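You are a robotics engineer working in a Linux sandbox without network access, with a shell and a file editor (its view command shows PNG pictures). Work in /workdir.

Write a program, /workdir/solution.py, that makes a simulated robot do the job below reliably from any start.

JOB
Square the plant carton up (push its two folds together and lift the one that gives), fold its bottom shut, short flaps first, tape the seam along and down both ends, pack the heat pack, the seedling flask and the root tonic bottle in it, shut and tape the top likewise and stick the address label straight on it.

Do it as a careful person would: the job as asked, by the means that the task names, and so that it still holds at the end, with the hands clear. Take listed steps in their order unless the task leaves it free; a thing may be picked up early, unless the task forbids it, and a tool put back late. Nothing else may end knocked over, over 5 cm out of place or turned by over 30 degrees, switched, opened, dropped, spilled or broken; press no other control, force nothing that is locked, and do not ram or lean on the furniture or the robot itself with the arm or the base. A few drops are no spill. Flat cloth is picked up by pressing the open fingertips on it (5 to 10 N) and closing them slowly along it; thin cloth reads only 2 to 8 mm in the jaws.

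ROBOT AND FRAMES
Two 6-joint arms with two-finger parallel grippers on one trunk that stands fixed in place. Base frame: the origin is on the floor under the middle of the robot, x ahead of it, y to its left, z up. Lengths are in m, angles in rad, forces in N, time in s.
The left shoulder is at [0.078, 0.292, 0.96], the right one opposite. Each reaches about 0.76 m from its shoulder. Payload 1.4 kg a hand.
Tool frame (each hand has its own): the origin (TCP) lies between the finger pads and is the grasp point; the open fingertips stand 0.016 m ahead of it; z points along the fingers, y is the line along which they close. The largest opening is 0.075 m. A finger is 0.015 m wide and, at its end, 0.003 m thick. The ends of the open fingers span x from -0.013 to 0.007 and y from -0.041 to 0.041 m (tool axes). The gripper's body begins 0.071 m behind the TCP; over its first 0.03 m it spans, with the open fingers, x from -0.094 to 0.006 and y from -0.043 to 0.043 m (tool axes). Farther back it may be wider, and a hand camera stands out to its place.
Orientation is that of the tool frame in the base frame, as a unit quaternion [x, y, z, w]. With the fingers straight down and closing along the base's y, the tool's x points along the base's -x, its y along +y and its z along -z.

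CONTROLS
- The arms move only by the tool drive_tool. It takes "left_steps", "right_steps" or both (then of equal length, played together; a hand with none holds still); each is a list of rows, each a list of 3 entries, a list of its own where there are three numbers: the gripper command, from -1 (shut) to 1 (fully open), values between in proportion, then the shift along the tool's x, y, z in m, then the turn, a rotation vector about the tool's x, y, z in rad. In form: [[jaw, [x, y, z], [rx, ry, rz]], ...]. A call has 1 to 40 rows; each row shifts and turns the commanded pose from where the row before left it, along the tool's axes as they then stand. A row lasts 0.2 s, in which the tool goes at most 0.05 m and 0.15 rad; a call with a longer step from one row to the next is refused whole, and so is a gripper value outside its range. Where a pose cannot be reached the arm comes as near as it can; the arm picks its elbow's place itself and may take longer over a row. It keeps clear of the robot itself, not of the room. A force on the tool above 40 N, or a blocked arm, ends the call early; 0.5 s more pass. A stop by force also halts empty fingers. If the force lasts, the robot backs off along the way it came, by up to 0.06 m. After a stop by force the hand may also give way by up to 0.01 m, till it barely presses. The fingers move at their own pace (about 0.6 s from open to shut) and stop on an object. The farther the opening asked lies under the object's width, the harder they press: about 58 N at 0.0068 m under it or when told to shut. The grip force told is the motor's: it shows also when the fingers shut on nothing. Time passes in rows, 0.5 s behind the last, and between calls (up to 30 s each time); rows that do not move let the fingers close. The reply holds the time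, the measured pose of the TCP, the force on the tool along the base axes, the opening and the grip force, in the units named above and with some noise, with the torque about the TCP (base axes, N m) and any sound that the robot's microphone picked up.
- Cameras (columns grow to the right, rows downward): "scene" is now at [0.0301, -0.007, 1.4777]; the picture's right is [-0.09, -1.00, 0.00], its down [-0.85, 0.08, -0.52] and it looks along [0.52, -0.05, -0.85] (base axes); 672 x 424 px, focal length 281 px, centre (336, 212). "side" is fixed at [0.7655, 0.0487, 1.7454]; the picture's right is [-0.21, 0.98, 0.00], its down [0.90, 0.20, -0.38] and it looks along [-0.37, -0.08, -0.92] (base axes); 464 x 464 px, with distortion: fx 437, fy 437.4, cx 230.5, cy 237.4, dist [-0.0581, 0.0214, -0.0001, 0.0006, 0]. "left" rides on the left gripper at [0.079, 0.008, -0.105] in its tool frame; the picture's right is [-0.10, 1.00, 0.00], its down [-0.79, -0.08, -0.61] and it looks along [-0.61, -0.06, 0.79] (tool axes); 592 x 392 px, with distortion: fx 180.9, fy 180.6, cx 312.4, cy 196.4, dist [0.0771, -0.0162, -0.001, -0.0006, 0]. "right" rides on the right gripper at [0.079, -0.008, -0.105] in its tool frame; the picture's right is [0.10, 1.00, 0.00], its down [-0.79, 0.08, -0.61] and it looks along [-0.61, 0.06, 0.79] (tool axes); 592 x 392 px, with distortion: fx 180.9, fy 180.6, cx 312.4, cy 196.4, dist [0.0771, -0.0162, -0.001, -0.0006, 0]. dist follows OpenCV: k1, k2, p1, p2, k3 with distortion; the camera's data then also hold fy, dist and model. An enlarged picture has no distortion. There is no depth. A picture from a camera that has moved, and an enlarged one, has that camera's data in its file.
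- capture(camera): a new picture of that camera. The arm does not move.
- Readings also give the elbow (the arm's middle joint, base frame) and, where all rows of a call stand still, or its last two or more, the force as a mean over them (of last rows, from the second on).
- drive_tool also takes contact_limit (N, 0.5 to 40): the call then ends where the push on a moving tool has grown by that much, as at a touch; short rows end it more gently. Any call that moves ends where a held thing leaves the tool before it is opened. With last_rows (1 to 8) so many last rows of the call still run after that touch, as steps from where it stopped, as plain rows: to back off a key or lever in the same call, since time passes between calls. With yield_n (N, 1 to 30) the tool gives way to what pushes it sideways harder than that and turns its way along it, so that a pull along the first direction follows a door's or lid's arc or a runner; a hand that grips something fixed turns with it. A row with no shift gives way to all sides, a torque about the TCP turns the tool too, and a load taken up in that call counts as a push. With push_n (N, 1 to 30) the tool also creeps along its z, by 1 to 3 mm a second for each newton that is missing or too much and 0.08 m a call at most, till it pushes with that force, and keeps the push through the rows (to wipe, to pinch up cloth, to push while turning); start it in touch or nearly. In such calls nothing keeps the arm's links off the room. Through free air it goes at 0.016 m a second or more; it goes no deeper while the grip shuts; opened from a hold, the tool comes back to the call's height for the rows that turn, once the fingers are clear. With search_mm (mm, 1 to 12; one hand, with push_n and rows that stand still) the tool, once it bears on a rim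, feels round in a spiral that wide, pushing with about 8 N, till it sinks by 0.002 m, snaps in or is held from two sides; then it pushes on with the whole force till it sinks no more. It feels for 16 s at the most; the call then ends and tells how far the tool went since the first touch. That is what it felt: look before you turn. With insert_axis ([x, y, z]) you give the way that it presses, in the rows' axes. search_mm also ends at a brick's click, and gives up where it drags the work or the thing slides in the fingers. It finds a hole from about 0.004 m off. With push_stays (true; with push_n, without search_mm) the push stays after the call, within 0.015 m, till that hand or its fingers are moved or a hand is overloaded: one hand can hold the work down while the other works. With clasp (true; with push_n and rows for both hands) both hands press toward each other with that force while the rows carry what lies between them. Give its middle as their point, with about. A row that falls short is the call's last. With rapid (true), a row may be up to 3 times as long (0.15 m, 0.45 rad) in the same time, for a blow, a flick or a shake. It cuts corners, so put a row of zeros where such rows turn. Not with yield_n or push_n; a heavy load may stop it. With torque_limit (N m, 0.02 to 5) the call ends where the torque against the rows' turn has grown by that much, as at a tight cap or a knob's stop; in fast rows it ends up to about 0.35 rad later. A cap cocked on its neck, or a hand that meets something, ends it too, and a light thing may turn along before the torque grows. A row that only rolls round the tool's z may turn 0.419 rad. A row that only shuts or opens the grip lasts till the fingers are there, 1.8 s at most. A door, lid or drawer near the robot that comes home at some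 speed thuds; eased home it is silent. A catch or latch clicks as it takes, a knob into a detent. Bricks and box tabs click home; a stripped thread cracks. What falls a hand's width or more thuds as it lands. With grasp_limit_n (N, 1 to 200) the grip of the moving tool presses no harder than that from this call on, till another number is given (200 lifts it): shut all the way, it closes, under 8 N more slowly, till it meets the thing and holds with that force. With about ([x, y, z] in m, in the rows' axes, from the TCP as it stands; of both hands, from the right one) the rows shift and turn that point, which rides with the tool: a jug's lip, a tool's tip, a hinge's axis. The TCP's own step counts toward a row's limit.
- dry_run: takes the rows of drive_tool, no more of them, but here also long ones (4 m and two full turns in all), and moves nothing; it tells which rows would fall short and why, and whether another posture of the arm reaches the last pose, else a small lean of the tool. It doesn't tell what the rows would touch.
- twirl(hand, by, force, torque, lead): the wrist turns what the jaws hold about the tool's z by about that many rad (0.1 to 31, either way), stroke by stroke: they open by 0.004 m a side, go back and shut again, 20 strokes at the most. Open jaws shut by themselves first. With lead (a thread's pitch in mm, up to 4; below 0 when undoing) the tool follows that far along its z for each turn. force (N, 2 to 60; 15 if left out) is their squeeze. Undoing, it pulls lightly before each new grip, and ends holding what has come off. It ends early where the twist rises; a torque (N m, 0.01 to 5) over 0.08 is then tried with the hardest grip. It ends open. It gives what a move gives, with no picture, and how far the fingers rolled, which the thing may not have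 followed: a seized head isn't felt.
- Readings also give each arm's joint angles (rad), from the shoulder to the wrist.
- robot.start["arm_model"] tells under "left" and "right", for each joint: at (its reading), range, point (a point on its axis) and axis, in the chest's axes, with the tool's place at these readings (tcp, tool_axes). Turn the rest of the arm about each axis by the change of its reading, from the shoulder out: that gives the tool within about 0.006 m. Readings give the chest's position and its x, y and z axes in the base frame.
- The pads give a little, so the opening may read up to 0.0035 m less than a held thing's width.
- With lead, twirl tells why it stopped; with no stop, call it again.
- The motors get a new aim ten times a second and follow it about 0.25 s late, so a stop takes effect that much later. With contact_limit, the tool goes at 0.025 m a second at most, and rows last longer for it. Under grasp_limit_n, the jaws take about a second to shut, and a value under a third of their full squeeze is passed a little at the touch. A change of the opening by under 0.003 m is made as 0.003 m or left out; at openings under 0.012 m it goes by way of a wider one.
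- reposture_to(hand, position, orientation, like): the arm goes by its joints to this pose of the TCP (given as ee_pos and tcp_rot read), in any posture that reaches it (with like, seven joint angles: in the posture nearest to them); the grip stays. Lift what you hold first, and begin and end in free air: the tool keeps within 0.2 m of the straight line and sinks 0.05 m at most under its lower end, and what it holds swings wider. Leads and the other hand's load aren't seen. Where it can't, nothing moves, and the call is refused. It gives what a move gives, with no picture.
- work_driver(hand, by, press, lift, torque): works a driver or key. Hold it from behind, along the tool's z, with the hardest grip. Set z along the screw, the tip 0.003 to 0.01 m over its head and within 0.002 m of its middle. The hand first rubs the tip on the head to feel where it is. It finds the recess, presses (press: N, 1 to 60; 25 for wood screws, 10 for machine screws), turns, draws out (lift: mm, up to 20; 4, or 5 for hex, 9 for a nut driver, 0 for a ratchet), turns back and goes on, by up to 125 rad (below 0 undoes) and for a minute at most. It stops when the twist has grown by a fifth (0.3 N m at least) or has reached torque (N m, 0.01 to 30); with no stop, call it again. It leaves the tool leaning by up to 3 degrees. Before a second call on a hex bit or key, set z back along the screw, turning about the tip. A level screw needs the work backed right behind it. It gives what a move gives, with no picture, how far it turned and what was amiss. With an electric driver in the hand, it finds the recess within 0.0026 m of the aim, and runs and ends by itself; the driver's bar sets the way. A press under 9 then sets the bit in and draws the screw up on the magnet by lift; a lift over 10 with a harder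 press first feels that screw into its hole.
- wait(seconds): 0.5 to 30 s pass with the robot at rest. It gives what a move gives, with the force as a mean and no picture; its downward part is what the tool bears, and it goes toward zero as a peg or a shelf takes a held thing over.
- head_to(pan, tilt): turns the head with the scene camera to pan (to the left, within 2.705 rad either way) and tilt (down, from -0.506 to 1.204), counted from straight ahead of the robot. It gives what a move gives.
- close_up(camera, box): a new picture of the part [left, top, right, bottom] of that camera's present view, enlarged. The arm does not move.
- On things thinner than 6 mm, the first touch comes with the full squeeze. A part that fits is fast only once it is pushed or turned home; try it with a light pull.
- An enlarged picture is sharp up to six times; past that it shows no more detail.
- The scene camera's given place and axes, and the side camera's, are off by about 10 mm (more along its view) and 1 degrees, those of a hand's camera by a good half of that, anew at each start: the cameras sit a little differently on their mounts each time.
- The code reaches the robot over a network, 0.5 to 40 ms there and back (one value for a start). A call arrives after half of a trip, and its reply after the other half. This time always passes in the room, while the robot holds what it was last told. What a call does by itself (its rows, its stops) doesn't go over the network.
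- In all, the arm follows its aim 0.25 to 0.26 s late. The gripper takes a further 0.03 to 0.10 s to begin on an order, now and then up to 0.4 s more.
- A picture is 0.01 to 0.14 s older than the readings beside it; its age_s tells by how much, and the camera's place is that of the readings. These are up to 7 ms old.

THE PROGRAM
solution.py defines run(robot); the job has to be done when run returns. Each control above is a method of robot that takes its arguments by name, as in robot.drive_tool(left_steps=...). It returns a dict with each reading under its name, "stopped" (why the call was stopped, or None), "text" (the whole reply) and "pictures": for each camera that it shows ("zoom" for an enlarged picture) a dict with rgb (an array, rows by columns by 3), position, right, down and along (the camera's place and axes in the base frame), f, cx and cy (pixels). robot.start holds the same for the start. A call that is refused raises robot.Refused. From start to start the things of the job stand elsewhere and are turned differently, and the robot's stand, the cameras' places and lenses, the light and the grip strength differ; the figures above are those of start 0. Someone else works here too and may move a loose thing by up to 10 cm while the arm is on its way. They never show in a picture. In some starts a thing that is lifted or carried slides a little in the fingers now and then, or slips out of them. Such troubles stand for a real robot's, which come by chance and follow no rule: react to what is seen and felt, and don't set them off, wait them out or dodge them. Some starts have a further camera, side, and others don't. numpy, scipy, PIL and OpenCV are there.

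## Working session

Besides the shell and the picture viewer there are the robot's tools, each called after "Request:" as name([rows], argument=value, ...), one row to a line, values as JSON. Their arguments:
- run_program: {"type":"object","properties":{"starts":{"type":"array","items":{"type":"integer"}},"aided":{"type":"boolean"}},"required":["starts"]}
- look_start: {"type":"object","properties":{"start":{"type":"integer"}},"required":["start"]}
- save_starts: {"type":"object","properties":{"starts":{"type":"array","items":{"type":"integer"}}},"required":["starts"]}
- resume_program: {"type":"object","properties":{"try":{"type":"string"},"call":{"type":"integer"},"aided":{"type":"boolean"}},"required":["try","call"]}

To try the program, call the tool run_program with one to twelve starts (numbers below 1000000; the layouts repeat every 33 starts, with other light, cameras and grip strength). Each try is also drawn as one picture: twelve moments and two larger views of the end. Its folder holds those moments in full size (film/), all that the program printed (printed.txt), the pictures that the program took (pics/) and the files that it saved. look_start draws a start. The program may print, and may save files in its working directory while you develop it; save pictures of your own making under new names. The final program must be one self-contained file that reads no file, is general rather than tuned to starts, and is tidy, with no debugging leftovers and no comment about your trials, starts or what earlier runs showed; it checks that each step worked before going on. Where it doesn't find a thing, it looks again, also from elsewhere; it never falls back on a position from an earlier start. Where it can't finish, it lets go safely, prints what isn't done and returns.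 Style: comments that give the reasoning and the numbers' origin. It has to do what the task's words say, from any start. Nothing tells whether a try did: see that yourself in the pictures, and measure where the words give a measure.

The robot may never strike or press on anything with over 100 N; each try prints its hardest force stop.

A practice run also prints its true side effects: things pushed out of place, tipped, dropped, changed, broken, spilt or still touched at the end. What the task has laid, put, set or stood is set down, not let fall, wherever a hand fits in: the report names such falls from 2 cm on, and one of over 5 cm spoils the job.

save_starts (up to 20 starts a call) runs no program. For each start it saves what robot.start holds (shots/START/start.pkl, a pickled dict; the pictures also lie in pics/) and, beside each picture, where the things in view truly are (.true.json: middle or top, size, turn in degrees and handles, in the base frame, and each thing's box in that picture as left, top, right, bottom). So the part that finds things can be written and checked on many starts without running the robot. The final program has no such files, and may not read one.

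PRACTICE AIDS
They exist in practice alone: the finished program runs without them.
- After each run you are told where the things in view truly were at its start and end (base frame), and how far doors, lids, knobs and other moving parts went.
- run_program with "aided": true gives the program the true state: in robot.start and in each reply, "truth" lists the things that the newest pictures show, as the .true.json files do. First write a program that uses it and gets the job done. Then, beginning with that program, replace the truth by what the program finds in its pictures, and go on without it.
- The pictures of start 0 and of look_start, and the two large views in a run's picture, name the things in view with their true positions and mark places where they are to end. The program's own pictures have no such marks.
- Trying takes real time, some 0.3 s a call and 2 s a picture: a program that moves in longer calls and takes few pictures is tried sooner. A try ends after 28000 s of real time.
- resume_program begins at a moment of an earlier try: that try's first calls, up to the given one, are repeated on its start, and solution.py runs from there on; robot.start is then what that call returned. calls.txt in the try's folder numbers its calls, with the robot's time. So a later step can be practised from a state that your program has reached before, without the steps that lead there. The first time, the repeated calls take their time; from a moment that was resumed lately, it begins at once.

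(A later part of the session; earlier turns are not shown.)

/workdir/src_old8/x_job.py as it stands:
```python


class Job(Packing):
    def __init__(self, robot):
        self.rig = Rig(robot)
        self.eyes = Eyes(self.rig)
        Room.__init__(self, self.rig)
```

```bash
cd /workdir && cat src/k_tape.py
```

```text
# --------------------------------------------------------------------- taping
# The gun's frame lies in its handle: x toward the roller, y toward the side of the roll, z along the roll's axis.
# It lays tape toward its -y, and the blade behind the roller bites when the handle is leant far back.

ROLLER, ROLLER_RADIUS = vec(0.236, -0.033, 0), 0.012
GUN_WEIGHT, GUN_MIDDLE = 4.0, vec(0.115, 0.015, 0)
HANDLE_WIDTH = 0.022
GUN_LIFT = 0.05                         # its sagging head then clears the table by 2 cm
FINGER_EDGE = vec(0.005, 0, TIP)        # where sloping fingers touch a level face
# The tape takes from about 4.5 N on and drags with 1 N. Card slides at a quarter of its load, between hand and
# top alike, so the hand that holds the carton presses with as much as it can without counting as blocked.
WALL_PUSH, TOP_PUSH, DRAG, HOLD_PUSH = 5.7, 8.0, 1.1, 15.0
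TAB = 0.05                              # how far the roller goes down each end: just short of the wall's middle
SPRUNG = rad(54)                        # where long flaps rest that have been pressed shut
FIRST_LEAN, LAST_LEAN = rad(8), rad(-52)
# The wrist cannot roll far enough to hold the gun upright in the grip in which it can take it from its place,
# so the gun is laid down crosswise and taken again with the hand turned round.
WORK_GRIP = pose((0.04, 0, -0.004), frame(-UP, -EY))
# In the other grips the wide side of the fingers faces the roll, and clears it only if they lean by 20 degrees.
CARRYING_GRIPS = [pose(WORK_GRIP[:3, 3], rot(EY, -rad(lean)) @ frame(-UP, EY)) for lean in (20, 27, 34, 41)]
GUN_BALLS = np.array([(x, 0, 0, 0.017) for x in np.linspace(-0.045, 0.075, 6)] + [(*ROLL, 0.03)]
                     + [(*(ROLL + vec(0.044 * math.cos(a), 0.044 * math.sin(a), z)), 0.011)
                        for a in np.arange(14) * math.pi / 7 for z in (-0.018, 0.018)]
                     + [(x, y, z, 0.012) for x, y in (ROLLER[:2], (0.215, -0.018), (0.19, -0.02), (0.195, 0.005)) for z in (-0.016, 0.016)])
ROLL_FACE = [("green", disc(ROLL + 0.025 * UP, 0.037, 0.0), silhouette), ("tape", disc(ROLL + 0.025 * UP, 0.054, 0.0), silhouette)]


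def seam_frame(carton):
    """At the middle of the shut upper face: x along the seam, away from the robot, z up."""
    s = unit(carton.T[:3, 0] * (1, 1, 0))
    s *= np.sign(s[0] + s[1])
    return pose(carton.T[:3, 3] + RIM * UP, np.column_stack([s, np.cross(UP, s), UP]))


def gun_pose(x, z, lean, y=0.0):
    """In the seam's frame: the gun with the roller's middle at (x, y, z) and the handle leant back by lean."""
    R = rot(EY, -lean) @ np.column_stack([-UP, -EX, EY])
    return pose(vec(x, y, z) - R @ ROLLER, R)


def hold_pose(x, heading, slope, z=0.0):
    """In the seam's frame: the open right hand with a fingertip on each long flap."""
    return tip_pose(vec(x, 0, z), pointing(rad(heading), rad(slope), math.pi), FINGER_EDGE)


class Taping(Folding):
    """The left hand works the gun while the right hand holds the flaps down."""

    def take_gun(self, grip):
        arm = self.rig.left
        arm.jaw = OPEN
        T = self.reach_for("gun", arm, lambda: (lean_in(arm, shifted(self.places["gun"] @ grip, 0.08 * UP)), self.places["gun"] @ grip))
        arm.move(shifted(T, 0.035 * UP))
        self.close_in(arm, "gun", T)
        self.pick_up(arm, "gun", grip, HANDLE_WIDTH, 200)
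        if self.gun_home is None:
            self.gun_home = self.taken[0]
        self.hold_gun(grip)
        arm.move(shifted(T, GUN_LIFT * UP))

    def hold_gun(self, grip):
        arm = self.rig.left
        self.taken, self.held["left"] = (self.taken[0], grip), placed_balls(inv(grip), GUN_BALLS)
        arm.weight, arm.weight_at, arm.push_at = GUN_WEIGHT, apply(inv(grip), GUN_MIDDLE), apply(inv(grip), ROLLER)

    def raise_gun(self):
        arm = self.rig.left
        arm.move(lean_in(arm, shifted(arm.aim, max(0.0, TABLE + 0.145 - arm.aim[2, 3]) * UP)))

    def see_grip(self):
        """The work grip as it really is: the gun can slide and tilt between the pads, and its roll shows how far.

        A little droop is left as it is, for to right it would cost the arm its reach at the far end.
        """
        T, view = self.rig.left.read(), self.eyes.look("left")
        maps = colour_maps(view, plan_grid(0.3, 0.6, -0.2, 0.2, TABLE, 0.01))

        def gun(x):
            return T @ inv(pose(WORK_GRIP[:3, 3] + (x[0], 0, x[1]), rot(EY, x[2]) @ WORK_GRIP[:3, :3]))

        G, share = max((fit_parts(view, maps, ROLL_FACE, lambda x: gun(x + (slide, 0, tilt)), (0.01, 0.003, 0.1))
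                        for slide in (0, -0.008, -0.016, 0.008) for tilt in (0, -0.08, -0.16, 0.08)), key=lambda fit: fit[1])
        note("grip", (inv(G) @ T)[:3, 3] - WORK_GRIP[:3, 3], "roller", apply(WORK_GRIP @ inv(T) @ G, ROLLER) - ROLLER, "share %.2f" % share)
        if DEBUG: DEBUG("grip")
        if share < 0.1:
            raise Mishap("the gun sits badly in the hand")
        grip = inv(G) @ T
        return turned(grip, ROLLER, EY, np.clip(rotvec(WORK_GRIP[:3, :3] @ grip[:3, :3].T)[1], 0, 0.11))

    def lay_gun(self, G, grip):
        """The heavy gun is carried no higher than it has to be."""
        arm, T = self.rig.left, shifted(G @ grip, GUN_LIFT * UP)
        ways = [through(arm.aim, [shifted(blend(arm.aim, T, 0.5), (*d, 0)), T]) for d in
                ((0, 0), (-0.05, 0), (0, 0.05), (-0.08, -0.03), (-0.1, -0.08))] if arm.aim[2, 3] < T[2, 3] + 0.02 else []
        need = min(0.01, *(self.gap(arm, P, ("table",)) - 0.003 for P in (arm.aim, T)))
        way = next((way for way in ways if min(self.gap(arm, P, ("table",)) for P in way) > need), None)
        note("low way", way is not None)
        if way:
            self.rig.play({arm: way})
        else:
            self.raise_gun()
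            self.travel(arm, lean_in(arm, shifted(G @ grip, 0.12 * UP)))
        arm.move(T, shifted(G @ grip, 0.02 * UP))
        arm.settle(0.002)
        arm.move(G @ grip, step=0.005)
        self.laid(arm, G)
        arm.ease()
        arm.grip(OPEN)
        arm.move(shifted(arm.aim, 0.035 * UP), lean_in(arm, shifted(arm.aim, 0.08 * UP)))

    def carry_gun(self, G):
        """Lay the gun at G, with the fingers as upright as the reach allows."""
        arm = self.rig.left
        grip = max(CARRYING_GRIPS, key=lambda grip: min(0.12, *(arm.margin(shifted(P @ grip, 0.04 * UP)) for P in (G, self.places["gun"]))))
        self.take_gun(grip)
        self.lay_gun(G, grip)

    def crosswise(self):
        """A place for the gun on the free front of the bench, square to the arm and far to the left."""
        arm, others, best = self.rig.left, [t for name, t in self.things.items() if name != "gun"], (-1.0, None)
        for x in self.table_edge + vec(-0.02, 0.005, 0.03, 0.055, 0.08):
            for y in self.bench_edge + np.arange(0.04, 0.22, 0.02):
                R = rot(UP, math.atan2(y + 0.09 - BASE_Y, x - 0.09 - BASE_X) - rad(95))
                G = pose(vec(x, y, TABLE) - R @ ROLL, R) @ STANCE["gun"]
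                room = min(clearance(placed_balls(G, GUN_BALLS), others),
                           *(self.gap(arm, shifted(G @ grip, z * UP), ("arm", "gun", "table"), MAX_OPENING)
                             for grip in (WORK_GRIP, CARRYING_GRIPS[0]) for z in (0, 0.04)))
                best = max(best, (min(room, 0.015) + 0.03 * (y - x), G), key=lambda b: b[0])
        return best[1]

    def roller(self):
        """Where the roller's middle is in the seam's frame."""
        arm = self.rig.left
        return apply(inv(self.seam) @ arm.read(), arm.push_at)

    def steer(self, x, z, lean, along, up, step=0.005):
        """Take the roller to (x, z) with this push, and keep it over the seam. Returns where it got to."""
        self.rig.left.move(self.seam @ gun_pose(x, z, lean, self.across) @ self.taken[1], step=step, turn=0.07,
                           push=self.seam[:3, :3] @ vec(along, 0, up))
        at = self.roller()
        self.across = np.clip(self.across - 0.6 * at[1], -0.015, 0.015)
        note("steer", vec(x, z, lean, along, up), at, self.rig.reply.get("heard"), self.rig.sounds.count("rip"))
        return at

    def expect_roller(self, is_on_track):
        if not is_on_track or abs(self.roller()[1]) > 0.018:
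            raise Mishap("the roller has left the seam")

    def expect_tape(self, stretch, rips, may_end=False):
        """The tape rips off its roll audibly for every 2 cm that are laid, and it snaps if it is cut or left behind."""
        sounds, self.rig.sounds = self.rig.sounds, ""
        note("rips", stretch, sounds.count("rip"))
        laid = sounds[max(0, sounds.find("rip")):].split("snap")
        if laid[0].count("rip") < rips or len(laid) > 1 and not may_end:
            raise Mishap("the tape did not take on the " + stretch)

    def shut_long_flaps(self):
        """Catch both sprung flaps from above. Near their free edges they take less force to hold down."""
        arm, S = self.rig.right, self.seam

        def at(z):      # steep fingers keep the camera, which hangs under the hand, off the flaps
            return lean_in(arm, S @ hold_pose(0.05, 10, 58, z), apply(S, (0.05, 0, z)))

        arm.jaw, arm.push_at = OPEN, FINGER_EDGE
        self.travel(arm, at(0.09))
        self.check_carton()
        arm.move(at(0.065))
        arm.settle()
        arm.move(at(0.042), step=0.006)
        across = 0.0        # a hand that strays sideways has too short a lever on one of the flaps
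        for z, opening, force in ((0.03, 0.075, 7), (0.015, 0.075, 10), (0.006, 0.05, 12), (0.002, 0.045, 12.5), (0.002, 0.045, 13.5)):
            arm.jaw = jaw_for(opening)
            arm.move(shifted(at(z), across * S[:3, 1]), step=0.005, push=-force * UP)
            across = np.clip(across - 0.6 * self.holding_tips()[1], -0.008, 0.008)
            note("shutting", self.holding_tips())
        self.set_carton(with_flaps(self.carton, LONG_FLAPS, math.pi / 2))
        self.rig.call("wait", seconds=SET_TIME)
        note("shut", self.holding_tips())
        if DEBUG: DEBUG("shut")
        if not -0.009 < self.holding_tips()[2] < 0.015:
            raise Mishap("the long flaps do not shut")

    def holding_tips(self):
        """Where the middle between the right hand's fingertips is in the seam's frame."""
        return apply(inv(self.seam) @ self.rig.right.read(), FINGER_EDGE)

    def hold_down(self, T):
        arm = self.rig.right
        arm.jaw, arm.push_at = OPEN, FINGER_EDGE
        self.travel(arm, shifted(T, 0.03 * UP))
        arm.settle(0.002)
        arm.move(T, step=0.008, push=-3 * UP)
        arm.move(T, push=-9 * UP)
        arm.move(T, push=-HOLD_PUSH * UP)

    def hold_aside(self):
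        """Hold the flaps from the side, to make room for the gun. The swing there may drag the carton, so the seam is found anew."""
        arm, T = self.rig.right, self.seam @ hold_pose(0.05, 73, 22)
        if self.carton.flaps[self.carton.upper_end()][FRONT] > SPRUNG:
            self.hold_down(T)
        else:
            self.shut_long_flaps()
            arm.jaw = OPEN
            arm.move(T, turn=0.06, push=-11 * UP)
            arm.move(T, push=-HOLD_PUSH * UP)
        note("held", self.holding_tips())
        off = self.see_carton()
        self.seam = seam_frame(self.carton)
        note("dragged", off, math.degrees(heading_of(self.carton)), self.holding_tips())
        if DEBUG: DEBUG("held")
        if off > 0.042 or self.holding_tips()[1] < -0.008:
            raise Mishap("the carton has slid along with the holding hand")

    def lift_hold(self, height=0.05):
        arm = self.rig.right
        arm.move(arm.aim, push=-4 * UP)
        arm.move(*(lean_in(arm, shifted(arm.aim, s * height * UP)) for s in (0.5, 1)), step=0.01)

    def tape_first_end(self):
        """Up the near wall and round its edge. The soft arm would spring past the edge, so the push is eased there."""
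        r, lean = ROLLER_RADIUS, FIRST_LEAN
        self.across = 0.0
        aside, near = (self.seam @ gun_pose(-END - r - 0.02, -TAB, lean, y) for y in (0.04, 0))
        self.travel(self.rig.left, aside @ self.taken[1])       # the swing must keep well clear of the holding arm's elbow
        self.hold_gun(self.see_grip())
        reach = self.rig.left.margin(self.seam @ gun_pose(END + r, -0.02, LAST_LEAN) @ self.taken[1])
        note("reach", reach)
        if reach < 0:
            raise Mishap("the gun would not reach the far end")
        self.rig.left.move(near @ self.taken[1])
        self.rig.left.settle(0.0015, 3)
        self.rig.sounds = ""
        self.steer(-END - r, -TAB, lean, 0, 0)
        wall = self.steer(-END - r, -TAB, lean, 2, 0)[0]
        self.steer(wall, -TAB, lean, 4, 0)
        self.steer(wall, -TAB, lean, WALL_PUSH, DRAG / 2)
        high = 0.0      # under the push the soft arm rides up the wall
        for z in (-0.036, -0.021, -0.008):
            at = self.steer(wall, z - high, lean, WALL_PUSH, DRAG)
            self.expect_roller(at[0] < wall + 0.022)
            high += at[2] - z
            if z < -0.03:       # a roller that starts on the other seam's tape begins a new strip as it leaves it
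                self.rig.sounds = self.rig.sounds.split("snap")[-1]
        z, felt = -0.004 - high / 2, at[0] + r - 0.004
        wall = self.steer(wall, z, lean, 2, DRAG)[0]
        while self.steer(wall, z := z + 0.004, lean, 2, DRAG)[0] < wall + 0.008:
            self.expect_roller(z < 0.035)
        x = edge = wall + r - 0.004        # the grip gives
        while self.steer(x := max(x + 0.004, edge + 0.014), z, lean, DRAG / 2, DRAG)[0] < edge + 0.01:
            self.expect_roller(x < edge + 0.035)
        for force in (1.5, 4, TOP_PUSH):
            self.expect_roller(self.steer(x, r, lean, DRAG / 2, -force)[2] > 0)
        self.steer(edge + 0.045, r, lean, DRAG / 2, -TOP_PUSH)
        self.expect_tape("near end", 3)
        return (felt + 0.003 - END) / 2     # the mean of the edge that was felt and the one that was seen

    def tape_top(self, edge):
        r = ROLLER_RADIUS
        self.lift_hold()
        self.park(self.rig.right)
        for s in np.arange(1, 6) / 5:
            lean = FIRST_LEAN + s * (LAST_LEAN - FIRST_LEAN)
            self.expect_roller(self.steer(edge + 0.04 + s * (2 * END - 0.07), r, lean, DRAG / 2, -TOP_PUSH, 0.008)[2] > -0.004)
        self.expect_tape("top", 6)
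        self.hold_down(self.seam @ hold_pose(-0.04, 20, 45))

    def tape_last_end(self, edge):
        r, lean, x = ROLLER_RADIUS, LAST_LEAN, edge - 0.014
        self.steer(x, r, lean, DRAG / 2, -TOP_PUSH)
        top = max(0.004, self.steer(x, r, lean, DRAG / 2, -2.5)[2])
        while self.steer(x := x + 0.004, top, lean, DRAG / 2, -2.5)[2] > top - 0.009:
            self.expect_roller(x < edge + 0.04)
        z, x = -0.012, max(x - 0.004, edge + r)
        while (at := self.steer(x, z, lean, -1, -DRAG / 2))[2] > -0.01:
            self.expect_roller((z := z - 0.004) > -0.032)
        sag, self.rig.sounds = max(0.0, z - at[2] - 0.004), ""
        wall = self.steer(x, z + sag, lean, -3, -DRAG / 2)[0]
        for z in (z, -0.035, -TAB):
            self.expect_roller(self.steer(wall, z + sag, lean, -WALL_PUSH, -DRAG / 2)[0] > wall - 0.015)
        self.steer(wall, -TAB, lean, 0, 0)
        self.expect_tape("far end", 2, may_end=True)
        self.taped.add(self.carton.upper_end())
        self.steer(wall + 0.02, -TAB + 0.01, rad(-42), 0, 0)
        self.steer(wall + 0.025, 0.06, rad(-25), 0, 0, 0.012)       # drawn away, the tape snaps off

    def break_off(self):
        """The gun leaves first, while the other hand still holds the carton against the tape's pull.

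        It is righted as it rises, or its arm would be stretched too far to bear it. The holding hand
        then rises above the flaps, which may spring up after it.
        """
        left, right = self.rig.arms
        near = [arm for arm in self.rig.arms if self.things["carton"].gap(self.balls(arm, arm.read())) < 0.03]
        self.doubt_flaps()
        left.restart()
        try:
            if left in near:
                out = self.seam[:3, :3] @ vec(0.015 * np.sign(self.roller()[0]), 0.008, 0.01)
                lean = math.asin((inv(self.seam) @ left.aim @ inv(self.taken[1]))[0, 0])
                T = turned(left.aim, apply(left.aim, left.push_at), self.seam[:3, 1], min(0.0, lean + rad(20)))
                left.move(shifted(left.aim, out), shifted(T, out + self.seam[:3, :3] @ vec(0, 0.05, 0.11)), step=0.012)
        finally:
            if right in near:
                self.lift_hold(0.1)

    def doubt_flaps(self):
        """Flaps that have been pressed shut spring up again, unless a little tape has taken on them."""
        end = self.carton.upper_end()
        if end not in self.taped and self.carton.flaps[end][FRONT] >= SPRUNG:
            self.set_carton(*(with_flaps(self.carton, LONG_FLAPS, angle) for angle in (SPRUNG, math.pi / 2)))

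    def tape_seam(self):
        self.seam = seam_frame(self.carton)
        try:
            self.hold_aside()
            edge = self.tape_first_end()
            self.tape_top(edge)
            self.tape_last_end(edge + 2 * END)
        except Mishap:
            self.break_off()
            raise
        self.lift_hold()
        self.park(self.rig.right)
```

```bash
cd /workdir && cat src/g_job.py src/x_job.py src/z_run.py
```

```text
# ---------------------------------------------------------- moving about safely

class Room:
    """What stands where, and ways for the arms that keep off it."""

    def __init__(self, rig):
        self.rig = rig
        self.things, self.places = {}, {}       # the shapes to keep off, and the loose things' own frames
        self.held = {hand: np.zeros((0, 4)) for hand in HANDS}      # balls in the tool frame for what a hand carries

    def other(self, arm):
        return self.rig.right if arm is self.rig.left else self.rig.left

    def balls(self, arm, T=None, opening=None):
        T = arm.aim if T is None else T
        opening = max(arm.opening(), (arm.jaw + 1) / 2 * MAX_OPENING) if opening is None else opening
        return np.vstack([placed_balls(T, self.held[arm.hand]), body_balls(arm.hand, T, opening)])

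    def beside(self, arm):
        """The other arm, both where it is and where it is told to be: the robot's own check goes by the latter."""
        other = self.other(arm)
        return np.vstack([self.balls(other), body_balls(other.hand, other.told, other.opening())])

    def hiding(self):
        return np.vstack([self.balls(arm, arm.read()) for arm in self.rig.arms])

    def gaps(self, arm, T, skip=(), opening=None, beside=None):
        """The room (m) that the arm has at T: to its joints' ends, the robot's body, the other arm and each thing."""
        balls = self.balls(arm, T, opening)
        gaps = [arm.margin(T) / 8, own_gap(balls) - 0.015]
        if "arm" not in skip:
            gaps.append(balls_gap(balls, self.beside(arm) if beside is None else beside))
        if "table" not in skip:
            gaps.append((balls[:, 2] - balls[:, 3]).min() - TABLE)
        return vec(*gaps, *(t.gap(balls) for name, t in self.things.items() if name not in skip))

    def gap(self, *args):
        return self.gaps(*args).min()

    def travel(self, arm, T, skip=()):
        """Swing to T, by way of other poses if the direct way comes nearer to anything than its two ends do."""
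        if arm.margin(T) < -0.02:
            raise Mishap("the %s arm cannot reach where it has to go" % arm.hand)
        start, beside, rng = arm.aim, self.beside(arm), np.random.default_rng(0)
        ends = np.minimum(self.gaps(arm, start, skip), self.gaps(arm, T, skip))
        need = np.minimum(ends - 0.003, np.r_[0.01, 0.015, 0.07 if arm.weight else 0.05, [0.03] * (len(ends) - 3)])
        lifts = [vec(*d) for d in ((0, 0, 0.06), (0, 0, 0.12), (-0.04, 0, 0.2), (-0.04, 0.08 * SIDE[arm.hand], 0.06))]
        routes = [[]] + [[shifted(P, d)] for d in lifts for P in (T, start)]
        routes += [[shifted(start, a), shifted(T, b)] for a in lifts for b in lifts]
        routes += [[shifted(start, d), PARK[arm.hand], shifted(T, d)] for d in lifts]
        a, b = arm.solve(start)[0], arm.solve(T)[0]
        routes += [[arm.tool_at(q + rng.normal(0, 0.35, 6) - vec(0, 0.2, 0, 0, 0, 0)) for q in middles]
                   for middles in [[(a + b) / 2]] * 40 + [[a, b]] * 80]
        best, way = -1.0, None
        for ways in routes:
            if any(arm.margin(P) < 0.05 for P in ways):
                continue
            path, spare = sum((arm.arc(B, A) for A, B in zip([start] + ways, ways + [T])), []), 0.0
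            for P in path:
                spare = min(spare, (self.gaps(arm, P, skip, None, beside) - need).min())
                if spare <= best:
                    break
            if spare > best:
                best, way = spare, path
            if best == 0:
                break
        if best < -0.015:
            raise Mishap("the %s arm finds no free way" % arm.hand)
        self.rig.play({arm: way})

    def park(self, *arms):
        for arm in arms or self.rig.arms:
            if apart(arm.aim, PARK[arm.hand])[0] > 0.02:
                self.travel(arm, PARK[arm.hand])
            arm.confirm_told()

    def carton_room(self, states):
        """The least room between the carton, in these states, and the other things."""
        points = np.vstack([t.shell() for name, t in self.things.items() if name != "carton"] + [vec(9, 0, 0, 0)])
        return min(carton.hull().gap(points) for carton in states)

    def room_on(self, arm, way, cartons, opening, floor, pinched=None):
        """The least room along a way on which the fingertips, and nothing else, touch the carton.

        Near the tips the room is counted in proportion, as an angle. Gives up once it is under floor.
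        """
        room = min(arm.margin(T) for T in way) / 8
        depth = (TIP - hand_balls(opening)[:, 2]) / 0.07
        for T, carton in zip(way, cartons):
            if room < floor:
                break
            balls = self.balls(arm, T, opening)[len(self.held[arm.hand]):]
            gaps = carton.gaps(balls)
            if pinched is not None:
                gaps[:FINGER_BALLS] = carton.gaps(balls[:FINGER_BALLS], pinched)
            gaps[:len(depth)] = np.where(depth > 0.2, gaps[:len(depth)] / np.clip(depth, 0.2, 1), 1)
            room = min(room, gaps.min(), self.gap(arm, T, ("arm", "carton"), opening))
        return room

    def best_ways(self, options, cartons, openings, enough=0.02, pinched=None):
        """Of each arm's ways (a pose for each of these states of the carton) the one, or the pair, with most room.

        The options come in the order of preference. Returns the index for each arm, and the room.
        """
        ranked = []
        for arm, ways in options.items():
            rooms, opening = [], openings[arm]
            for way in ways:
                rooms.append(min(enough, self.room_on(arm, way, cartons, opening, max(rooms, default=-1) - 0.012, pinched)))
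                if rooms.count(enough) == 12:
                    break
            ranked.append([(i, rooms[i], [self.balls(arm, T, opening) for T in ways[i]])
                           for i in sorted(range(len(rooms)), key=lambda i: -rooms[i])[:12]])
        if len(ranked) == 1:
            return ranked[0][0][:2]
        best = (None, None, -1.0)
        for i, room_i, balls_i in ranked[0]:
            for k, room_k, balls_k in ranked[1]:
                if min(room_i, room_k) > best[2]:
                    room = min(room_i, room_k, min(map(balls_gap, balls_i, balls_k)) - 0.015)
                    best = max(best, (i, k, room), key=lambda b: b[2])
        return best


# ------------------------------------------------------------- the whole job

class Job(Labelling):
    def __init__(self, robot):
        self.rig = Rig(robot)
        self.eyes = Eyes(self.rig)
        Room.__init__(self, self.rig)
        self.gun_home, self.lost, self.free_up_to, self.taped = None, None, math.inf, set()
        self.put_at, self.label_misses, self.label_is_down = {}, 0, False

    def prepare(self):
        rig = self.rig
        rig.call("head_to", pan=0.1, tilt=1.0)
        rig.play({arm: arm.arc(PARK[arm.hand]) for arm in rig.arms})
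        if not any(calibrate(rig, self.eyes) for _ in range(3)):
            raise Mishap("the cameras cannot be matched to the flat carton")
        self.set_carton(lying(flat_pose(*see_flat(self.eyes)[0]), FLAT_ANGLE))
        self.set_table(*find_table(self.eyes.look()))
        for name in PARTS:
            self.search(name)

    def draw_back(self, arm):
        """Take the push off, let go of the carton, rise clear of it and draw away from the other arm."""
        arm.restart()
        if arm.load not in (None, "label") and self.has_lost(arm):
            self.lost = (arm.load, arm.aim @ inv(self.taken[1]))
            self.laid(arm, self.lost[1])
        if apart(arm.aim, PARK[arm.hand])[0] < 0.03:
            return
        arm.move(arm.aim)
        if arm.load is None:
            arm.grip(max(arm.jaw, jaw_for(arm.opening() + 0.012)))
            for back in (0.035, 0.015, 0.015):        # a finger that stayed under a flap would take the carton along
                way_out = lean_in(arm, arm.aim @ pose((0, 0, -back)))
                if back < 0.02 and (self.carton.gaps(self.balls(arm)[:FINGER_BALLS]).min() > 0.015 or self.gap(arm, way_out, ("carton",)) < 0):
                    break
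                arm.move(way_out, step=0.012)
        for _ in range(10):
            is_clear = clearance(self.balls(arm), self.things.values()) > 0.02
            if is_clear and balls_gap(self.balls(arm), self.beside(arm)) > 0.07:
                break
            arm.move(lean_in(arm, shifted(arm.aim, 0.025 * (SIDE[arm.hand] * EY if is_clear else UP))))

    def let_go(self):
        """Draw the hands back and put down what the left one holds."""
        for arm in self.rig.arms:
            self.draw_back(arm)
        self.park(self.rig.right)
        if self.rig.left.load:
            self.rig.left.confirm_told()
        if self.rig.left.load == "gun":
            self.lay_gun(*self.taken)
        elif self.rig.left.load:
            self.set_down(self.rig.left.load, *self.taken, 0.06)

    def recover(self):
        self.let_go()
        self.doubt_flaps()
        is_tube = abs(self.carton.T[2, 2]) < 0.5 and not self.taped
        self.look_round(shear=is_tube and self.carton.angle > rad(10))
        if self.lost:
            self.find_lost(*self.lost)
            self.lost = None

    def do(self, step, has_worked):
        """Every step starts from what is seen, so after a mishap it can simply be begun again."""
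        mishap = None
        for _ in range(7):
            try:
                if mishap:
                    self.recover()
                if not has_worked():
                    step()
                    self.look_round()
                if has_worked():
                    return
                raise Mishap("it did not work")
            except (Mishap, self.rig.robot.Refused) as error:
                mishap = error
                note("MISHAP", str(error)[:150])
                if DEBUG: DEBUG("mishap")
        raise mishap

    def give_up(self):
        """Leave the place as tidy as may be, with the hands clear."""
        try:
            self.let_go()
            if self.gun_home is not None and not self.gun_is_home():
                if clearance(shape_of("gun", self.gun_home).shell(), [self.things[name] for name in ITEMS if name in self.things]) > 0:
                    self.carry_gun(self.gun_home)
            self.park()
        except (Mishap, self.rig.robot.Refused) as error:
            print("Could not tidy up, as %s." % error)

    def gun_is_ready(self):
        G = self.places["gun"]
        return G[1, 3] > self.bench_edge and self.rig.left.margin(G @ WORK_GRIP) > 0.02

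    def gun_is_home(self):
        d, a = apart(self.places["gun"], self.gun_home)
        return d < 0.025 and a < rad(12)

    def make_room(self):
        flat = self.carton.as_flat()
        y = self.flat_goal(vec(*flat[:2, 3], yaw_of(flat)))[1]
        note("room", y, self.bench_edge - y)
        self.free_up_to = min(y + FLAT_HALF[1] + 0.125, self.bench_edge - 0.16)
        if not self.clear_table(self.free_up_to):
            self.lay_flat_carton()
            if not self.clear_table(self.free_up_to):
                raise Mishap("an item cannot be reached")

    def stand_bottom_up(self):
        if self.carton.angle < rad(80):
            self.square_up()
        self.turn_carton(0, FOLDING_SPOT)

    def tip_on_end(self):
        self.bring_carton(FOLDING_SPOT, 0.0, 0.03, rad(7))
        self.turn_carton(1, TIPPING_SPOT)

    def tape(self):
        if not self.gun_is_ready():
            self.carry_gun(self.crosswise())
        self.bring_carton(self.taping_spot(), TAPING_HEADING, 0.014, rad(4))
        self.take_gun(WORK_GRIP)
        self.raise_gun()
        self.tape_seam()
        self.lay_gun(*self.taken)

    def closing(self, end, name):
        def folded(flap):
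            return self.carton.flaps[end][flap] > rad(40)

        return [("fold the %s's short flaps in" % name, self.fold_short_flaps, lambda: folded(RIGHT)),
                ("crease the %s's far flap" % name, self.crease_far_flap, lambda: folded(FRONT) or folded(BACK)),
                ("crease the %s's near flap" % name, self.crease_near_flap, lambda: folded(FRONT) and folded(BACK)),
                ("shut and tape the " + name, self.tape, lambda: end in self.taped)]

    def steps(self):
        """What is to be done, how, and the test that it has worked."""
        return [("lay the tape gun ready", lambda: self.carry_gun(self.crosswise()), self.gun_is_ready),
                ("make room", self.make_room, lambda: not self.in_the_way(self.free_up_to)),
                ("square the carton up", self.square_up, lambda: self.carton.angle > rad(86)),
                ("stand it bottom up", self.stand_bottom_up, lambda: self.carton.T[2, 2] < -0.9),
                *self.closing(BOTTOM, "bottom"),
                ("tip it on end", self.tip_on_end, lambda: self.carton.T[2, 2] > -0.5),
                ("stand it upright", lambda: self.right_carton(self.spot(PACKING_SPOT), PACKING_HEADING), lambda: self.carton.T[2, 2] > 0.9),
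                *(("pack the " + name, partial(self.pack, name), lambda name=name: name not in self.places) for name in PACKING),
                *self.closing(TOP, "top"),
                ("put the tape gun back", lambda: self.carry_gun(self.gun_home), self.gun_is_home),
                ("stick the label on", self.stick_label, lambda: self.label_on_carton() is not None),
                ("press it down", self.press_label, lambda: self.label_is_down)]


def run(robot):
    job = Job(robot)
    steps = job.steps()
    try:
        job.prepare()
        while steps:
            job.do(*steps[0][1:])
            del steps[0]
    except Exception as error:      # whatever went wrong, the hands must not stay where they are
        print("Stopped, as %s. Not done: %s." % (error, "; ".join(name for name, _, _ in steps)))
        job.give_up()
```

```bash
cd /workdir && cat src/b_rig.py src/d_room.py
```

```text
# ------------------------------------------------------------------- motion

HANDS = ("left", "right")
OPEN, SHUT, PINCH = 1.0, -1.0, -0.96       # the last leaves 0.0015 m, less than the card's thickness
MAX_OPENING = 0.075
TIP = 0.016                                 # the fingertips' place along the tool's z
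STIFFNESS = vec(80, 80, 80, 12, 12, 12)     # N m per rad: each joint's torque over its lag, from the readings
LAG = vec(0.004, 0.011, 0.009, 0.010, 0.010, 0.008)     # rad by which friction holds each joint back
MOST_GIVE = vec(0.098, 0.31)                # m and rad: a tool that stands farther short of its command counts as blocked
# So does one that ends drive_tool's rows 0.04 m short while friction hides its load. Such an arm then
# carries the gun by short steps of reposture_to, wherever the planned sag (m) comes near to that.
SAG = 0.028


class Mishap(Exception):
    """A step did not work, but may do so when it is tried again from a new look."""


def jaw_for(width):
    return float(np.clip(2 * width / MAX_OPENING - 1, -1, 1))


def line(A, B, step=0.03, turn=0.12):
    """Poses from A (left out) to B, no more than step (m) and turn (rad) apart."""
    d, a = apart(A, B)
    n = max(1, math.ceil(max(d / step, a / turn) - 1e-6))
    return [blend(A, B, (i + 1) / n) for i in range(n)]


def through(A, ways, step=0.03, turn=0.12):
    out = []
    for B in ways:
        out += line(A, B, step, turn)
        A = B
    return out


class Arm:
    """One arm, steered by true tool poses in the base frame.

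    The motors' readings differ from true poses by the joints' zero offsets and a shift of the whole arm.
    The joints are soft springs with friction, so the command is the aim plus what each joint will lag by:
    its friction, the load's weight and the push that is wanted.
    """

    def __init__(self, rig, hand):
        self.rig, self.hand = rig, hand
        self.offset, self.shift = np.zeros(6), np.zeros(3)
        self.jaw = jaw_for(self.opening())
        self.weight, self.weight_at = 0.0, np.zeros(3)
        self.push_at = vec(0, 0, TIP)       # where in the tool frame a push acts
        self.load = None                    # the name of what the jaws hold
        self.is_stiff = False               # whether its friction has been seen to hide a load
        self.told, self.told_is_sure = self.motor_pose(), True
        self.restart()

    def restart(self):
        """Aim at where the arm is, with no push, as at the start and after a stop."""
        self.aim = self.read()
        self.lead, self.trim = np.zeros(6), np.zeros(6)
        self.push, self.sag = np.zeros(3), 0.0

    def go_to(self, T):
        """Give the commanded motor pose outright."""
        self.told, self.told_is_sure = T, True
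        self.rig.call("reposture_to", hand=self.hand, position=T[:3, 3].tolist(), orientation=Rotation.from_matrix(T[:3, :3]).as_quat().tolist())

    def confirm_told(self):
        """After a stop the commanded pose is only known roughly."""
        if not self.told_is_sure:
            self.go_to(self.told)

    def motor_pose(self):
        reply = self.rig.reply
        return pose(reply[self.hand + "_ee_pos"], Rotation.from_quat(reply[self.hand + "_tcp_rot"]).as_matrix())

    def joints(self):
        return ik(self.hand, self.motor_pose())[0]

    def tool_at(self, q):
        return shifted(fk(self.hand, q + self.offset), self.shift)

    def read(self):
        return self.tool_at(self.joints())

    def solve(self, T):
        """The motors' angles for a true pose, and their margin to the joints' ends."""
        q, margin = ik(self.hand, shifted(T, -self.shift), self.offset)
        return q - self.offset, margin

    def margin(self, T):
        return self.solve(T)[1]

    def set_offset(self, offset, shift):
        q = self.solve(self.aim)[0]
        self.offset, self.shift = offset, shift
        self.aim = self.tool_at(q)

    def opening(self):
        return self.rig.reply[self.hand + "_opening"]

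    def force(self):
        return np.array(self.rig.reply[self.hand + "_contact_force"])

    def is_squeezing(self):
        """Jaws that are told to stop just short of shut press only if something is between them."""
        return self.rig.reply[self.hand + "_gripper_force"] > 3

    def is_false_alarm(self, stop, poses, row):
        """Empty fingers that lose touch with something pass for having lost it, and an arm that sags as planned for blocked."""
        if "blocked" in stop:
            return (self.sag > SAG and "outside" not in stop and row == len(poses.get(self, ())) - 1
                    and apart(self.motor_pose(), poses[self][row])[0] < self.sag + 0.05)
        return "held thing" in stop and self.load is None and self.jaw != PINCH

    def command(self, T, push):
        """Take T as the next aim; returns the motor pose to ask for."""
        q = self.solve(T)[0]
        change = q - self.solve(self.aim)[0]
        self.aim, self.push = T, push
        self.lead = np.clip(self.lead + 10 * change, -LAG, LAG)
        self.trim = self.trim * math.exp(-np.linalg.norm(change) / 0.5)     # a trim holds near its posture only
        tool, points, axes = chain(self.hand, q + self.offset)
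        moment = (np.cross(apply(tool, self.push_at) - points, push)
                  + np.cross(apply(tool, self.weight_at) - points, self.weight * UP))
        give = np.sum(axes * moment, 1) / STIFFNESS + self.lead + self.trim
        sag = apart(tool, fk(self.hand, q + self.offset + give))
        self.sag, q = max(self.sag, sag[0]), q + give / max(1.0, *(sag / MOST_GIVE))
        return fk(self.hand, np.clip(q, Q_LOW + 0.005, Q_HIGH - 0.005))

    def move(self, *ways, step=0.03, turn=0.12, push=None, **options):
        """Along straight lines; the push (N, base axes) changes evenly to the one given, or to none."""
        return self.rig.play({self: through(self.aim, ways, step, turn)}, {self: push}, **options)

    def move_by(self, d, **options):
        return self.move(shifted(self.aim, d), **options)

    def arc(self, T, start=None):
        """The path to T that is straight in the joints; unlike a straight line it never leaves their range."""
        a, b = self.solve(self.aim if start is None else start)[0], self.solve(T)[0]
        fine = [self.tool_at(a + (b - a) * s) for s in np.linspace(0, 1, 21)]
        worst = np.max([apart(A, B) for A, B in zip(fine, fine[1:])], axis=0)
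        n = max(1, math.ceil(20 * max(worst[0] / 0.035, worst[1] / 0.11)))
        return [self.tool_at(a + (b - a) * (i + 1) / n) for i in range(n)]

    def swing(self, T):
        return self.rig.play({self: self.arc(T)})

    def grip(self, jaw, force=None):
        self.jaw = jaw
        options = {} if force is None else {"grasp_limit_n": force}
        self.rig.play({self: [self.aim]}, {self: self.push}, **options)
        return self.opening()

    def ease(self):
        """A load that has slid down in the jaws lands early. The arm must not press on it, or it would drop as they open."""
        if self.read()[2, 3] > self.aim[2, 3] + 0.008:
            self.restart()
        self.move(self.aim)

    def settle(self, tolerance=0.001, tries=4):
        """In free air: trim each joint until the tool reads its aim. If it does not follow, it touches something."""
        before = math.inf
        for _ in range(tries):
            d, a = apart(self.read(), self.aim)
            if d < tolerance and a < 12 * tolerance or d > max(0.007, 0.8 * before):
                break
            before = d
            error = self.solve(self.aim)[0] - self.joints()
            off = np.abs(error) > tolerance * vec(1, 1, 1, 2, 2, 5)
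            self.lead = np.where(off, 0.8 * LAG * np.sign(error), self.lead)
            self.trim = np.clip(self.trim + np.where(off, error, 0) * 0.9, -0.1, 0.1)
            self.rig.play({self: [self.aim]}, {self: self.push})


class Rig:
    """The robot with its two arms and its last readings."""

    def __init__(self, robot):
        self.robot = robot
        self.reply, self.sounds = robot.start, ""
        self.left, self.right = self.arms = [Arm(self, hand) for hand in HANDS]

    def arm(self, hand):
        return self.left if hand == "left" else self.right

    def call(self, name, **args):
        reply = getattr(self.robot, name)(**args)
        if "left_ee_pos" in reply:
            self.reply = reply
            self.sounds += reply.get("heard") or ""
            if reply["stopped"] and name != "drive_tool":
                self.note_stop()
                raise Mishap(reply["stopped"])
        return reply

    def play(self, paths, pushes=None, **options):
        """Run each arm's poses, one a row, side by side; a push is one force to change to, or one for each row."""
        n, commands = max(len(p) for p in paths.values()), {}
        for arm, path in paths.items():
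            push = (pushes or {}).get(arm)
            push = np.zeros(3) if push is None else np.asarray(push, float)
            pushed = push if push.ndim == 2 else np.linspace(arm.push, push, n + 1)[1:]
            arm.sag = 0.0
            commands[arm] = [arm.command(path[min(i, len(path) - 1)], pushed[i]) for i in range(n)]
        try:
            if list(paths) == [self.left] and self.left.load == "gun" and self.left.is_stiff and self.left.sag > SAG:
                for T in commands[self.left][::-2][::-1]:
                    self.left.go_to(T)
            else:
                self.send(commands, options)
        except Mishap:
            for arm in self.arms if self.reply["stopped"] else paths:
                arm.restart()
            raise

    def send(self, commands, options):
        """Drive through these motor poses. After a false alarm both arms are given their commands again."""
        n = max(map(len, commands.values()))
        while n:
            held = {arm: [arm.told] * n for arm in self.arms}
            done = self.drive(commands, options)
            if "blocked" in (stop := self.reply["stopped"] or ""):
                for arm, poses in {**held, **commands}.items():
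                    arm.is_stiff |= arm.hand in stop
                    arm.go_to(poses[done - 1])
            elif stop:
                commands, done = {**held, **commands}, min(done, n - 1)
            commands, n = {arm: c[done:] for arm, c in commands.items()}, n - done

    def drive(self, commands, options):
        """Send as many of these motor poses as one call takes, and return how many are behind us.

        drive_tool's rows count from the commanded pose, which the robot does not tell, so it is tracked here.
        """
        poses, ends = {arm: [arm.told] for arm in commands}, []
        for goals in zip(*commands.values()):
            parts = max(len(line(p[-1], T, 0.048, 0.145)) for p, T in zip(poses.values(), goals))
            if ends and ends[-1] + parts > 40:
                break
            for p, T in zip(poses.values(), goals):
                p += [blend(p[-1], T, (k + 1) / parts) for k in range(parts)]
            ends.append(len(p) - 1)
        reply = self.call("drive_tool", **options, **{
            arm.hand + "_steps": [[arm.jaw, D[:3, 3].tolist(), rotvec(D[:3, :3]).tolist()] for D in map(np.matmul, map(inv, p), p[1:])]
            for arm, p in poses.items()})
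        # A stop ends the call, and so does a row that falls short.
        stop = re.match(r"stopped in row (\d+) \((left|right)", reply["stopped"] or "")
        short = {hand: (int(row), float(d), float(a)) for hand, row, d, a in re.findall(
            r"(left|right) hand out of reach.*?row (\d+).*?short by ([\d.]+) m and ([\d.]+) rad", reply["text"])}
        row = int(stop[1]) if stop else min((s[0] for s in short.values()), default=ends[-1])
        for arm, p in poses.items():
            arm.told = p[row]
            if arm.hand in short:
                d, a = apart(p[row - 1], p[row])
                back = short[arm.hand][1] / d if d > 0.2 * a else short[arm.hand][2] / max(a, 1e-6)
                arm.told = blend(p[row], p[row - 1], min(1.0, back))
            arm.told_is_sure &= not short
        if reply["stopped"]:
            self.note_stop()
            if not (stop and self.arm(stop[2]).is_false_alarm(reply["stopped"], poses, row)):
                raise Mishap(reply["stopped"])
        if any(d > 0.015 or a > 0.08 for _, d, a in short.values()):
            raise Mishap("an arm was held back short of its aim")
        return max(1, sum(end <= row for end in ends))

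    def note_stop(self):
        """A stop resets both commands to the measured poses."""
        for arm in self.arms:
            arm.told, arm.told_is_sure = arm.motor_pose(), False

    def move_both(self, left, right, step=0.03, turn=0.12, pushes=(None, None), **options):
        goals = dict(zip(self.arms, (left, right)))
        n = max(len(line(arm.aim, T, step, turn)) for arm, T in goals.items())
        return self.play({arm: [blend(arm.aim, T, (i + 1) / n) for i in range(n)] for arm, T in goals.items()},
                         dict(zip(self.arms, pushes)), **options)

    def picture(self, camera, box=None):
        if box is None:
            return self.call("capture", camera=camera)["pictures"][camera]
        return self.call("close_up", camera=camera, box=[int(round(v)) for v in box])["pictures"]["zoom"]

# ----------------------------------------------------------------- clearance
# The gripper's outline was measured in enlarged pictures. Each finger is a wedge, straight along the
# tool's +x side, where the camera stands out on its stalk.

FINGER = ((0.016, -0.003, 0.008, 0.003), (0.005, -0.014, 0.009, 0.004), (-0.006, -0.025, 0.010, 0.006),
          (-0.023, -0.043, 0.010, 0.015), (-0.040, -0.062, 0.010, 0.025), (-0.052, -0.090, 0.010, 0.028),
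          (-0.066, -0.090, 0.010, 0.030))  # z, from x, to x, thickness


def hand_balls(opening):
    """Balls (x, y, z, radius) in the tool frame that stand for the gripper."""
    balls = [(x, s * (opening / 2 + y), z, 0.0) for z, x0, x1, thick in FINGER for s in (-1, 1) for y in (0, thick)
             for x in np.linspace(x0, x1, 2 + int((x1 - x0) / 0.03))]
    balls += [(x, y, -0.077, 0.010) for x in (-0.085, -0.057, -0.028, 0.0) for y in (-0.035, -0.012, 0.012, 0.035)]
    balls += [(-0.044, 0, z, 0.031) for z in (-0.10, -0.125)] + [(-0.08, 0, -0.098, 0.014)]
    balls += [(x, 0, -0.122, 0.008) for x in (-0.005, 0.012, 0.029, 0.046, 0.063)] + [(0.087, 0, -0.117, 0.021)]
    return np.array(balls)


FINGER_BALLS = np.count_nonzero(hand_balls(0)[:, 3] == 0)       # these come first


def arm_balls(hand, q):
    """Balls that stand for the wrist's motors and the two links."""
    _, (_, shoulder, elbow, pitch, wrist, _), axes = chain(hand, q)
    balls = [(*wrist, 0.042), (*pitch, 0.045)] + [(*(wrist + 0.04 * axes[4]), 0.04)]
    back = rot(axes[2], FORE_BEND) @ (elbow - pitch)        # the forearm is cranked at the elbow
    balls += [(*(pitch + back * s), 0.045) for s in np.arange(1, 6) / 5]
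    return np.array(balls + [(*(elbow + (shoulder - elbow) * s), 0.05) for s in (0, 0.25, 0.5, 0.75)])


def placed_balls(T, balls):
    return np.column_stack([apply(T, balls[:, :3]), balls[:, 3]])


def body_balls(hand, T, opening):
    return np.vstack([placed_balls(T, hand_balls(opening)), arm_balls(hand, ik(hand, T)[0])])


def balls_gap(a, b):
    return (np.linalg.norm(a[:, None, :3] - b[:, :3], axis=2) - a[:, 3:] - b[:, 3]).min()


class Thing:
    """A box, or a cylinder along z, about the pose T."""

    def __init__(self, T, half, is_round=False):
        self.T, self.half, self.is_round = T, np.asarray(half, float), is_round

    def gap(self, balls):
        p = np.abs((balls[:, :3] - self.T[:3, 3]) @ self.T[:3, :3])
        if self.is_round:
            p = np.column_stack([np.hypot(p[:, 0], p[:, 1]) - self.half[0], p[:, 2] - self.half[2]])
        else:
            p = p - self.half
        return (np.linalg.norm(np.maximum(p, 0), axis=1) + np.minimum(p.max(1), 0) - balls[:, 3]).min()

    def points(self, levels=(1, -1), fineness=1):
        """Points round it, at these shares of its half height."""
        if self.is_round:
            ring = [(math.cos(a), math.sin(a)) for a in np.arange(20) * math.pi / 10]
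        else:
            s = np.linspace(-1, 1, fineness + 1)
            ring = [(a, b) for a in s for b in s if 1 in (abs(a), abs(b))]
        return apply(self.T, np.array([(a, b, z) for z in levels for a, b in ring]) * self.half)

    def shell(self, levels=(1, 0, -1), fineness=4):
        """The same as balls."""
        return np.pad(self.points(levels, fineness), ((0, 0), (0, 1)))


# The robot's own platform, head pole and arm columns, fitted to what dry_run refuses.
OWN_BODY = [Thing(pose((0.0, 0.0, 0.75)), (0.16, 0.48, 0.10)), Thing(pose((0.0, 0.0, 1.1)), (0.045, 0.045, 0.5), True)]
OWN_COLUMNS = [Thing(pose((BASE_X, s * BASE_Y, 0.9)), (0.045, 0.045, 0.13), True) for s in (1, -1)]


def own_gap(balls):
    return min(clearance(balls, OWN_BODY), clearance(balls[:-4], OWN_COLUMNS))      # the last balls are the upper arm


def clearance(balls, things):
    return min((t.gap(balls) for t in things), default=1.0)


def tip_pose(point, R, at=(0.002, 0.0, TIP)):
    """The tool pose with axes R whose point at (the shut fingertips, unless given) lies at point."""
    return pose(point - R @ np.asarray(at, float), R)


def pointing(heading, slope, roll):
    """Tool axes with the fingers toward heading and down by slope; at roll 0 the camera is on top."""
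    return rot(UP, heading) @ rot(EY, slope) @ frame(EX, -EY) @ rot(UP, roll)


def lean_in(arm, T, point=None):
    """T, tipped about point, or its own origin, toward the arm's shoulder by as little as brings it well within reach."""
    point = T[:3, 3] if point is None else point
    axis = np.cross(point - (BASE_X, SIDE[arm.hand] * BASE_Y, 0), UP)
    tipped = (turned(T, point, axis, a) for a in np.radians(np.arange(0, 42, 2)))
    return next((P for P in tipped if arm.margin(P) > 0.1), T)
```

```bash
cd /workdir && cat exp/off.py md rc dg; sed -n 415,432p runs/165_start306/calls.txt | cut -c1-220
```

```text
import glob,sys
s=''.join(open(f).read() for f in sorted(glob.glob('/workdir/src/[a-y]_*.py')))+open('/workdir/src/dev.py').read().replace("_LOG=open('log.txt','w')","_LOG=sys.stdout")
exec(s)
def state(run,ck):
    global _W
    w=Job.__new__(Job);w.lost=None;w.put_at={};Arm.is_stiff=False;Arm.sag=0.0;Rig.sounds=""
    w.__dict__.update(_load(pickle.loads(open(glob.glob('/workdir/runs/%s'%run)[0]+'/ck_%s.pkl'%ck,'rb').read())[1],None));_W=w
    return w
#!/bin/bash
# ./md RUN START CKPT COUNT "tag tag" ["FOCUS,SPAN,CAMS"] : dev build that runs COUNT steps from a checkpoint with snapshots
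cp exp/deb.py /tmp/deb.py
echo "COUNT=$4;TAGS='$5 mishap'.split()" >> /tmp/deb.py
[ -n "$6" ] && echo "FOCUS,SPAN,CAMS=$6" >> /tmp/deb.py
./mk /tmp/deb.py $1 $3 $2
#!/usr/bin/env python3
# ./rc RUN START a b [hand] : calls a..b with aim, told and read poses
import sys,pickle,numpy as np
np.set_printoptions(precision=3,suppress=True,linewidth=200)
run,start,a,b=map(int,sys.argv[1:5]);h=sys.argv[5] if len(sys.argv)>5 else 'left'
for r in pickle.load(open('/workdir/runs/%03d_start%d/rec.pkl'%(run,start),'rb')):
    if a<=r['n']<=b:
        l=r['last'];rows=r['args'].get(h+'_steps')
        print(r['n'],r['name'][:6],len(rows) if rows else '-','aim',r['aim'][h][:3,3],'told',r['told'][h][:3,3],'read',np.array(l[h+'_ee_pos']),'q',np.round(l[h+'_joint angles'],2)[[0,1,3,4,5,6]],'F',np.round(l[h+'_contact_force']),'op %.3f'%l[h+'_opening'],(r['r']['stopped'] or '')[:40])
#!/bin/bash
# ./dg RUN : digest of mishaps per start
for d in /workdir/runs/$(printf %03d $1)_start${2:-*}; do
echo -n "$(basename $d | cut -d_ -f2): "
grep -E "=====|MISHAP|Failed|Error|!!" $d/log.txt | grep -v "raise" | awk '/=====/{s=$2;next} {sub(/<run_path>\./,""); gsub(/stopped in /,""); gsub(/  +/," "); x=substr($0,1,70); y=x; gsub(/\[[0-9]+\]|call [0-9]+/,"",y); if(y==last){n++; printf "+"} else {if(s!=ls) printf "\n   S%s ",s; else printf " | "; printf "%s",x}; last=y; ls=s}' | cut -c1-${3:-420}
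echo; done
415 642.1 s close_up
416 643.0 s drive_tool
417 643.7 s drive_tool
418 645.1 s drive_tool
419 646.2 s drive_tool
420 647.6 s drive_tool
421 648.8 s drive_tool
422 649.7 s drive_tool
423 651.0 s drive_tool
424 657.5 s wait
425 662.3 s drive_tool
426 663.0 s drive_tool
427 663.0 s close_up
428 672.9 s drive_tool
429 673.6 s drive_tool
430 676.1 s drive_tool
431 676.1 s close_up
432 677.7 s wait
```

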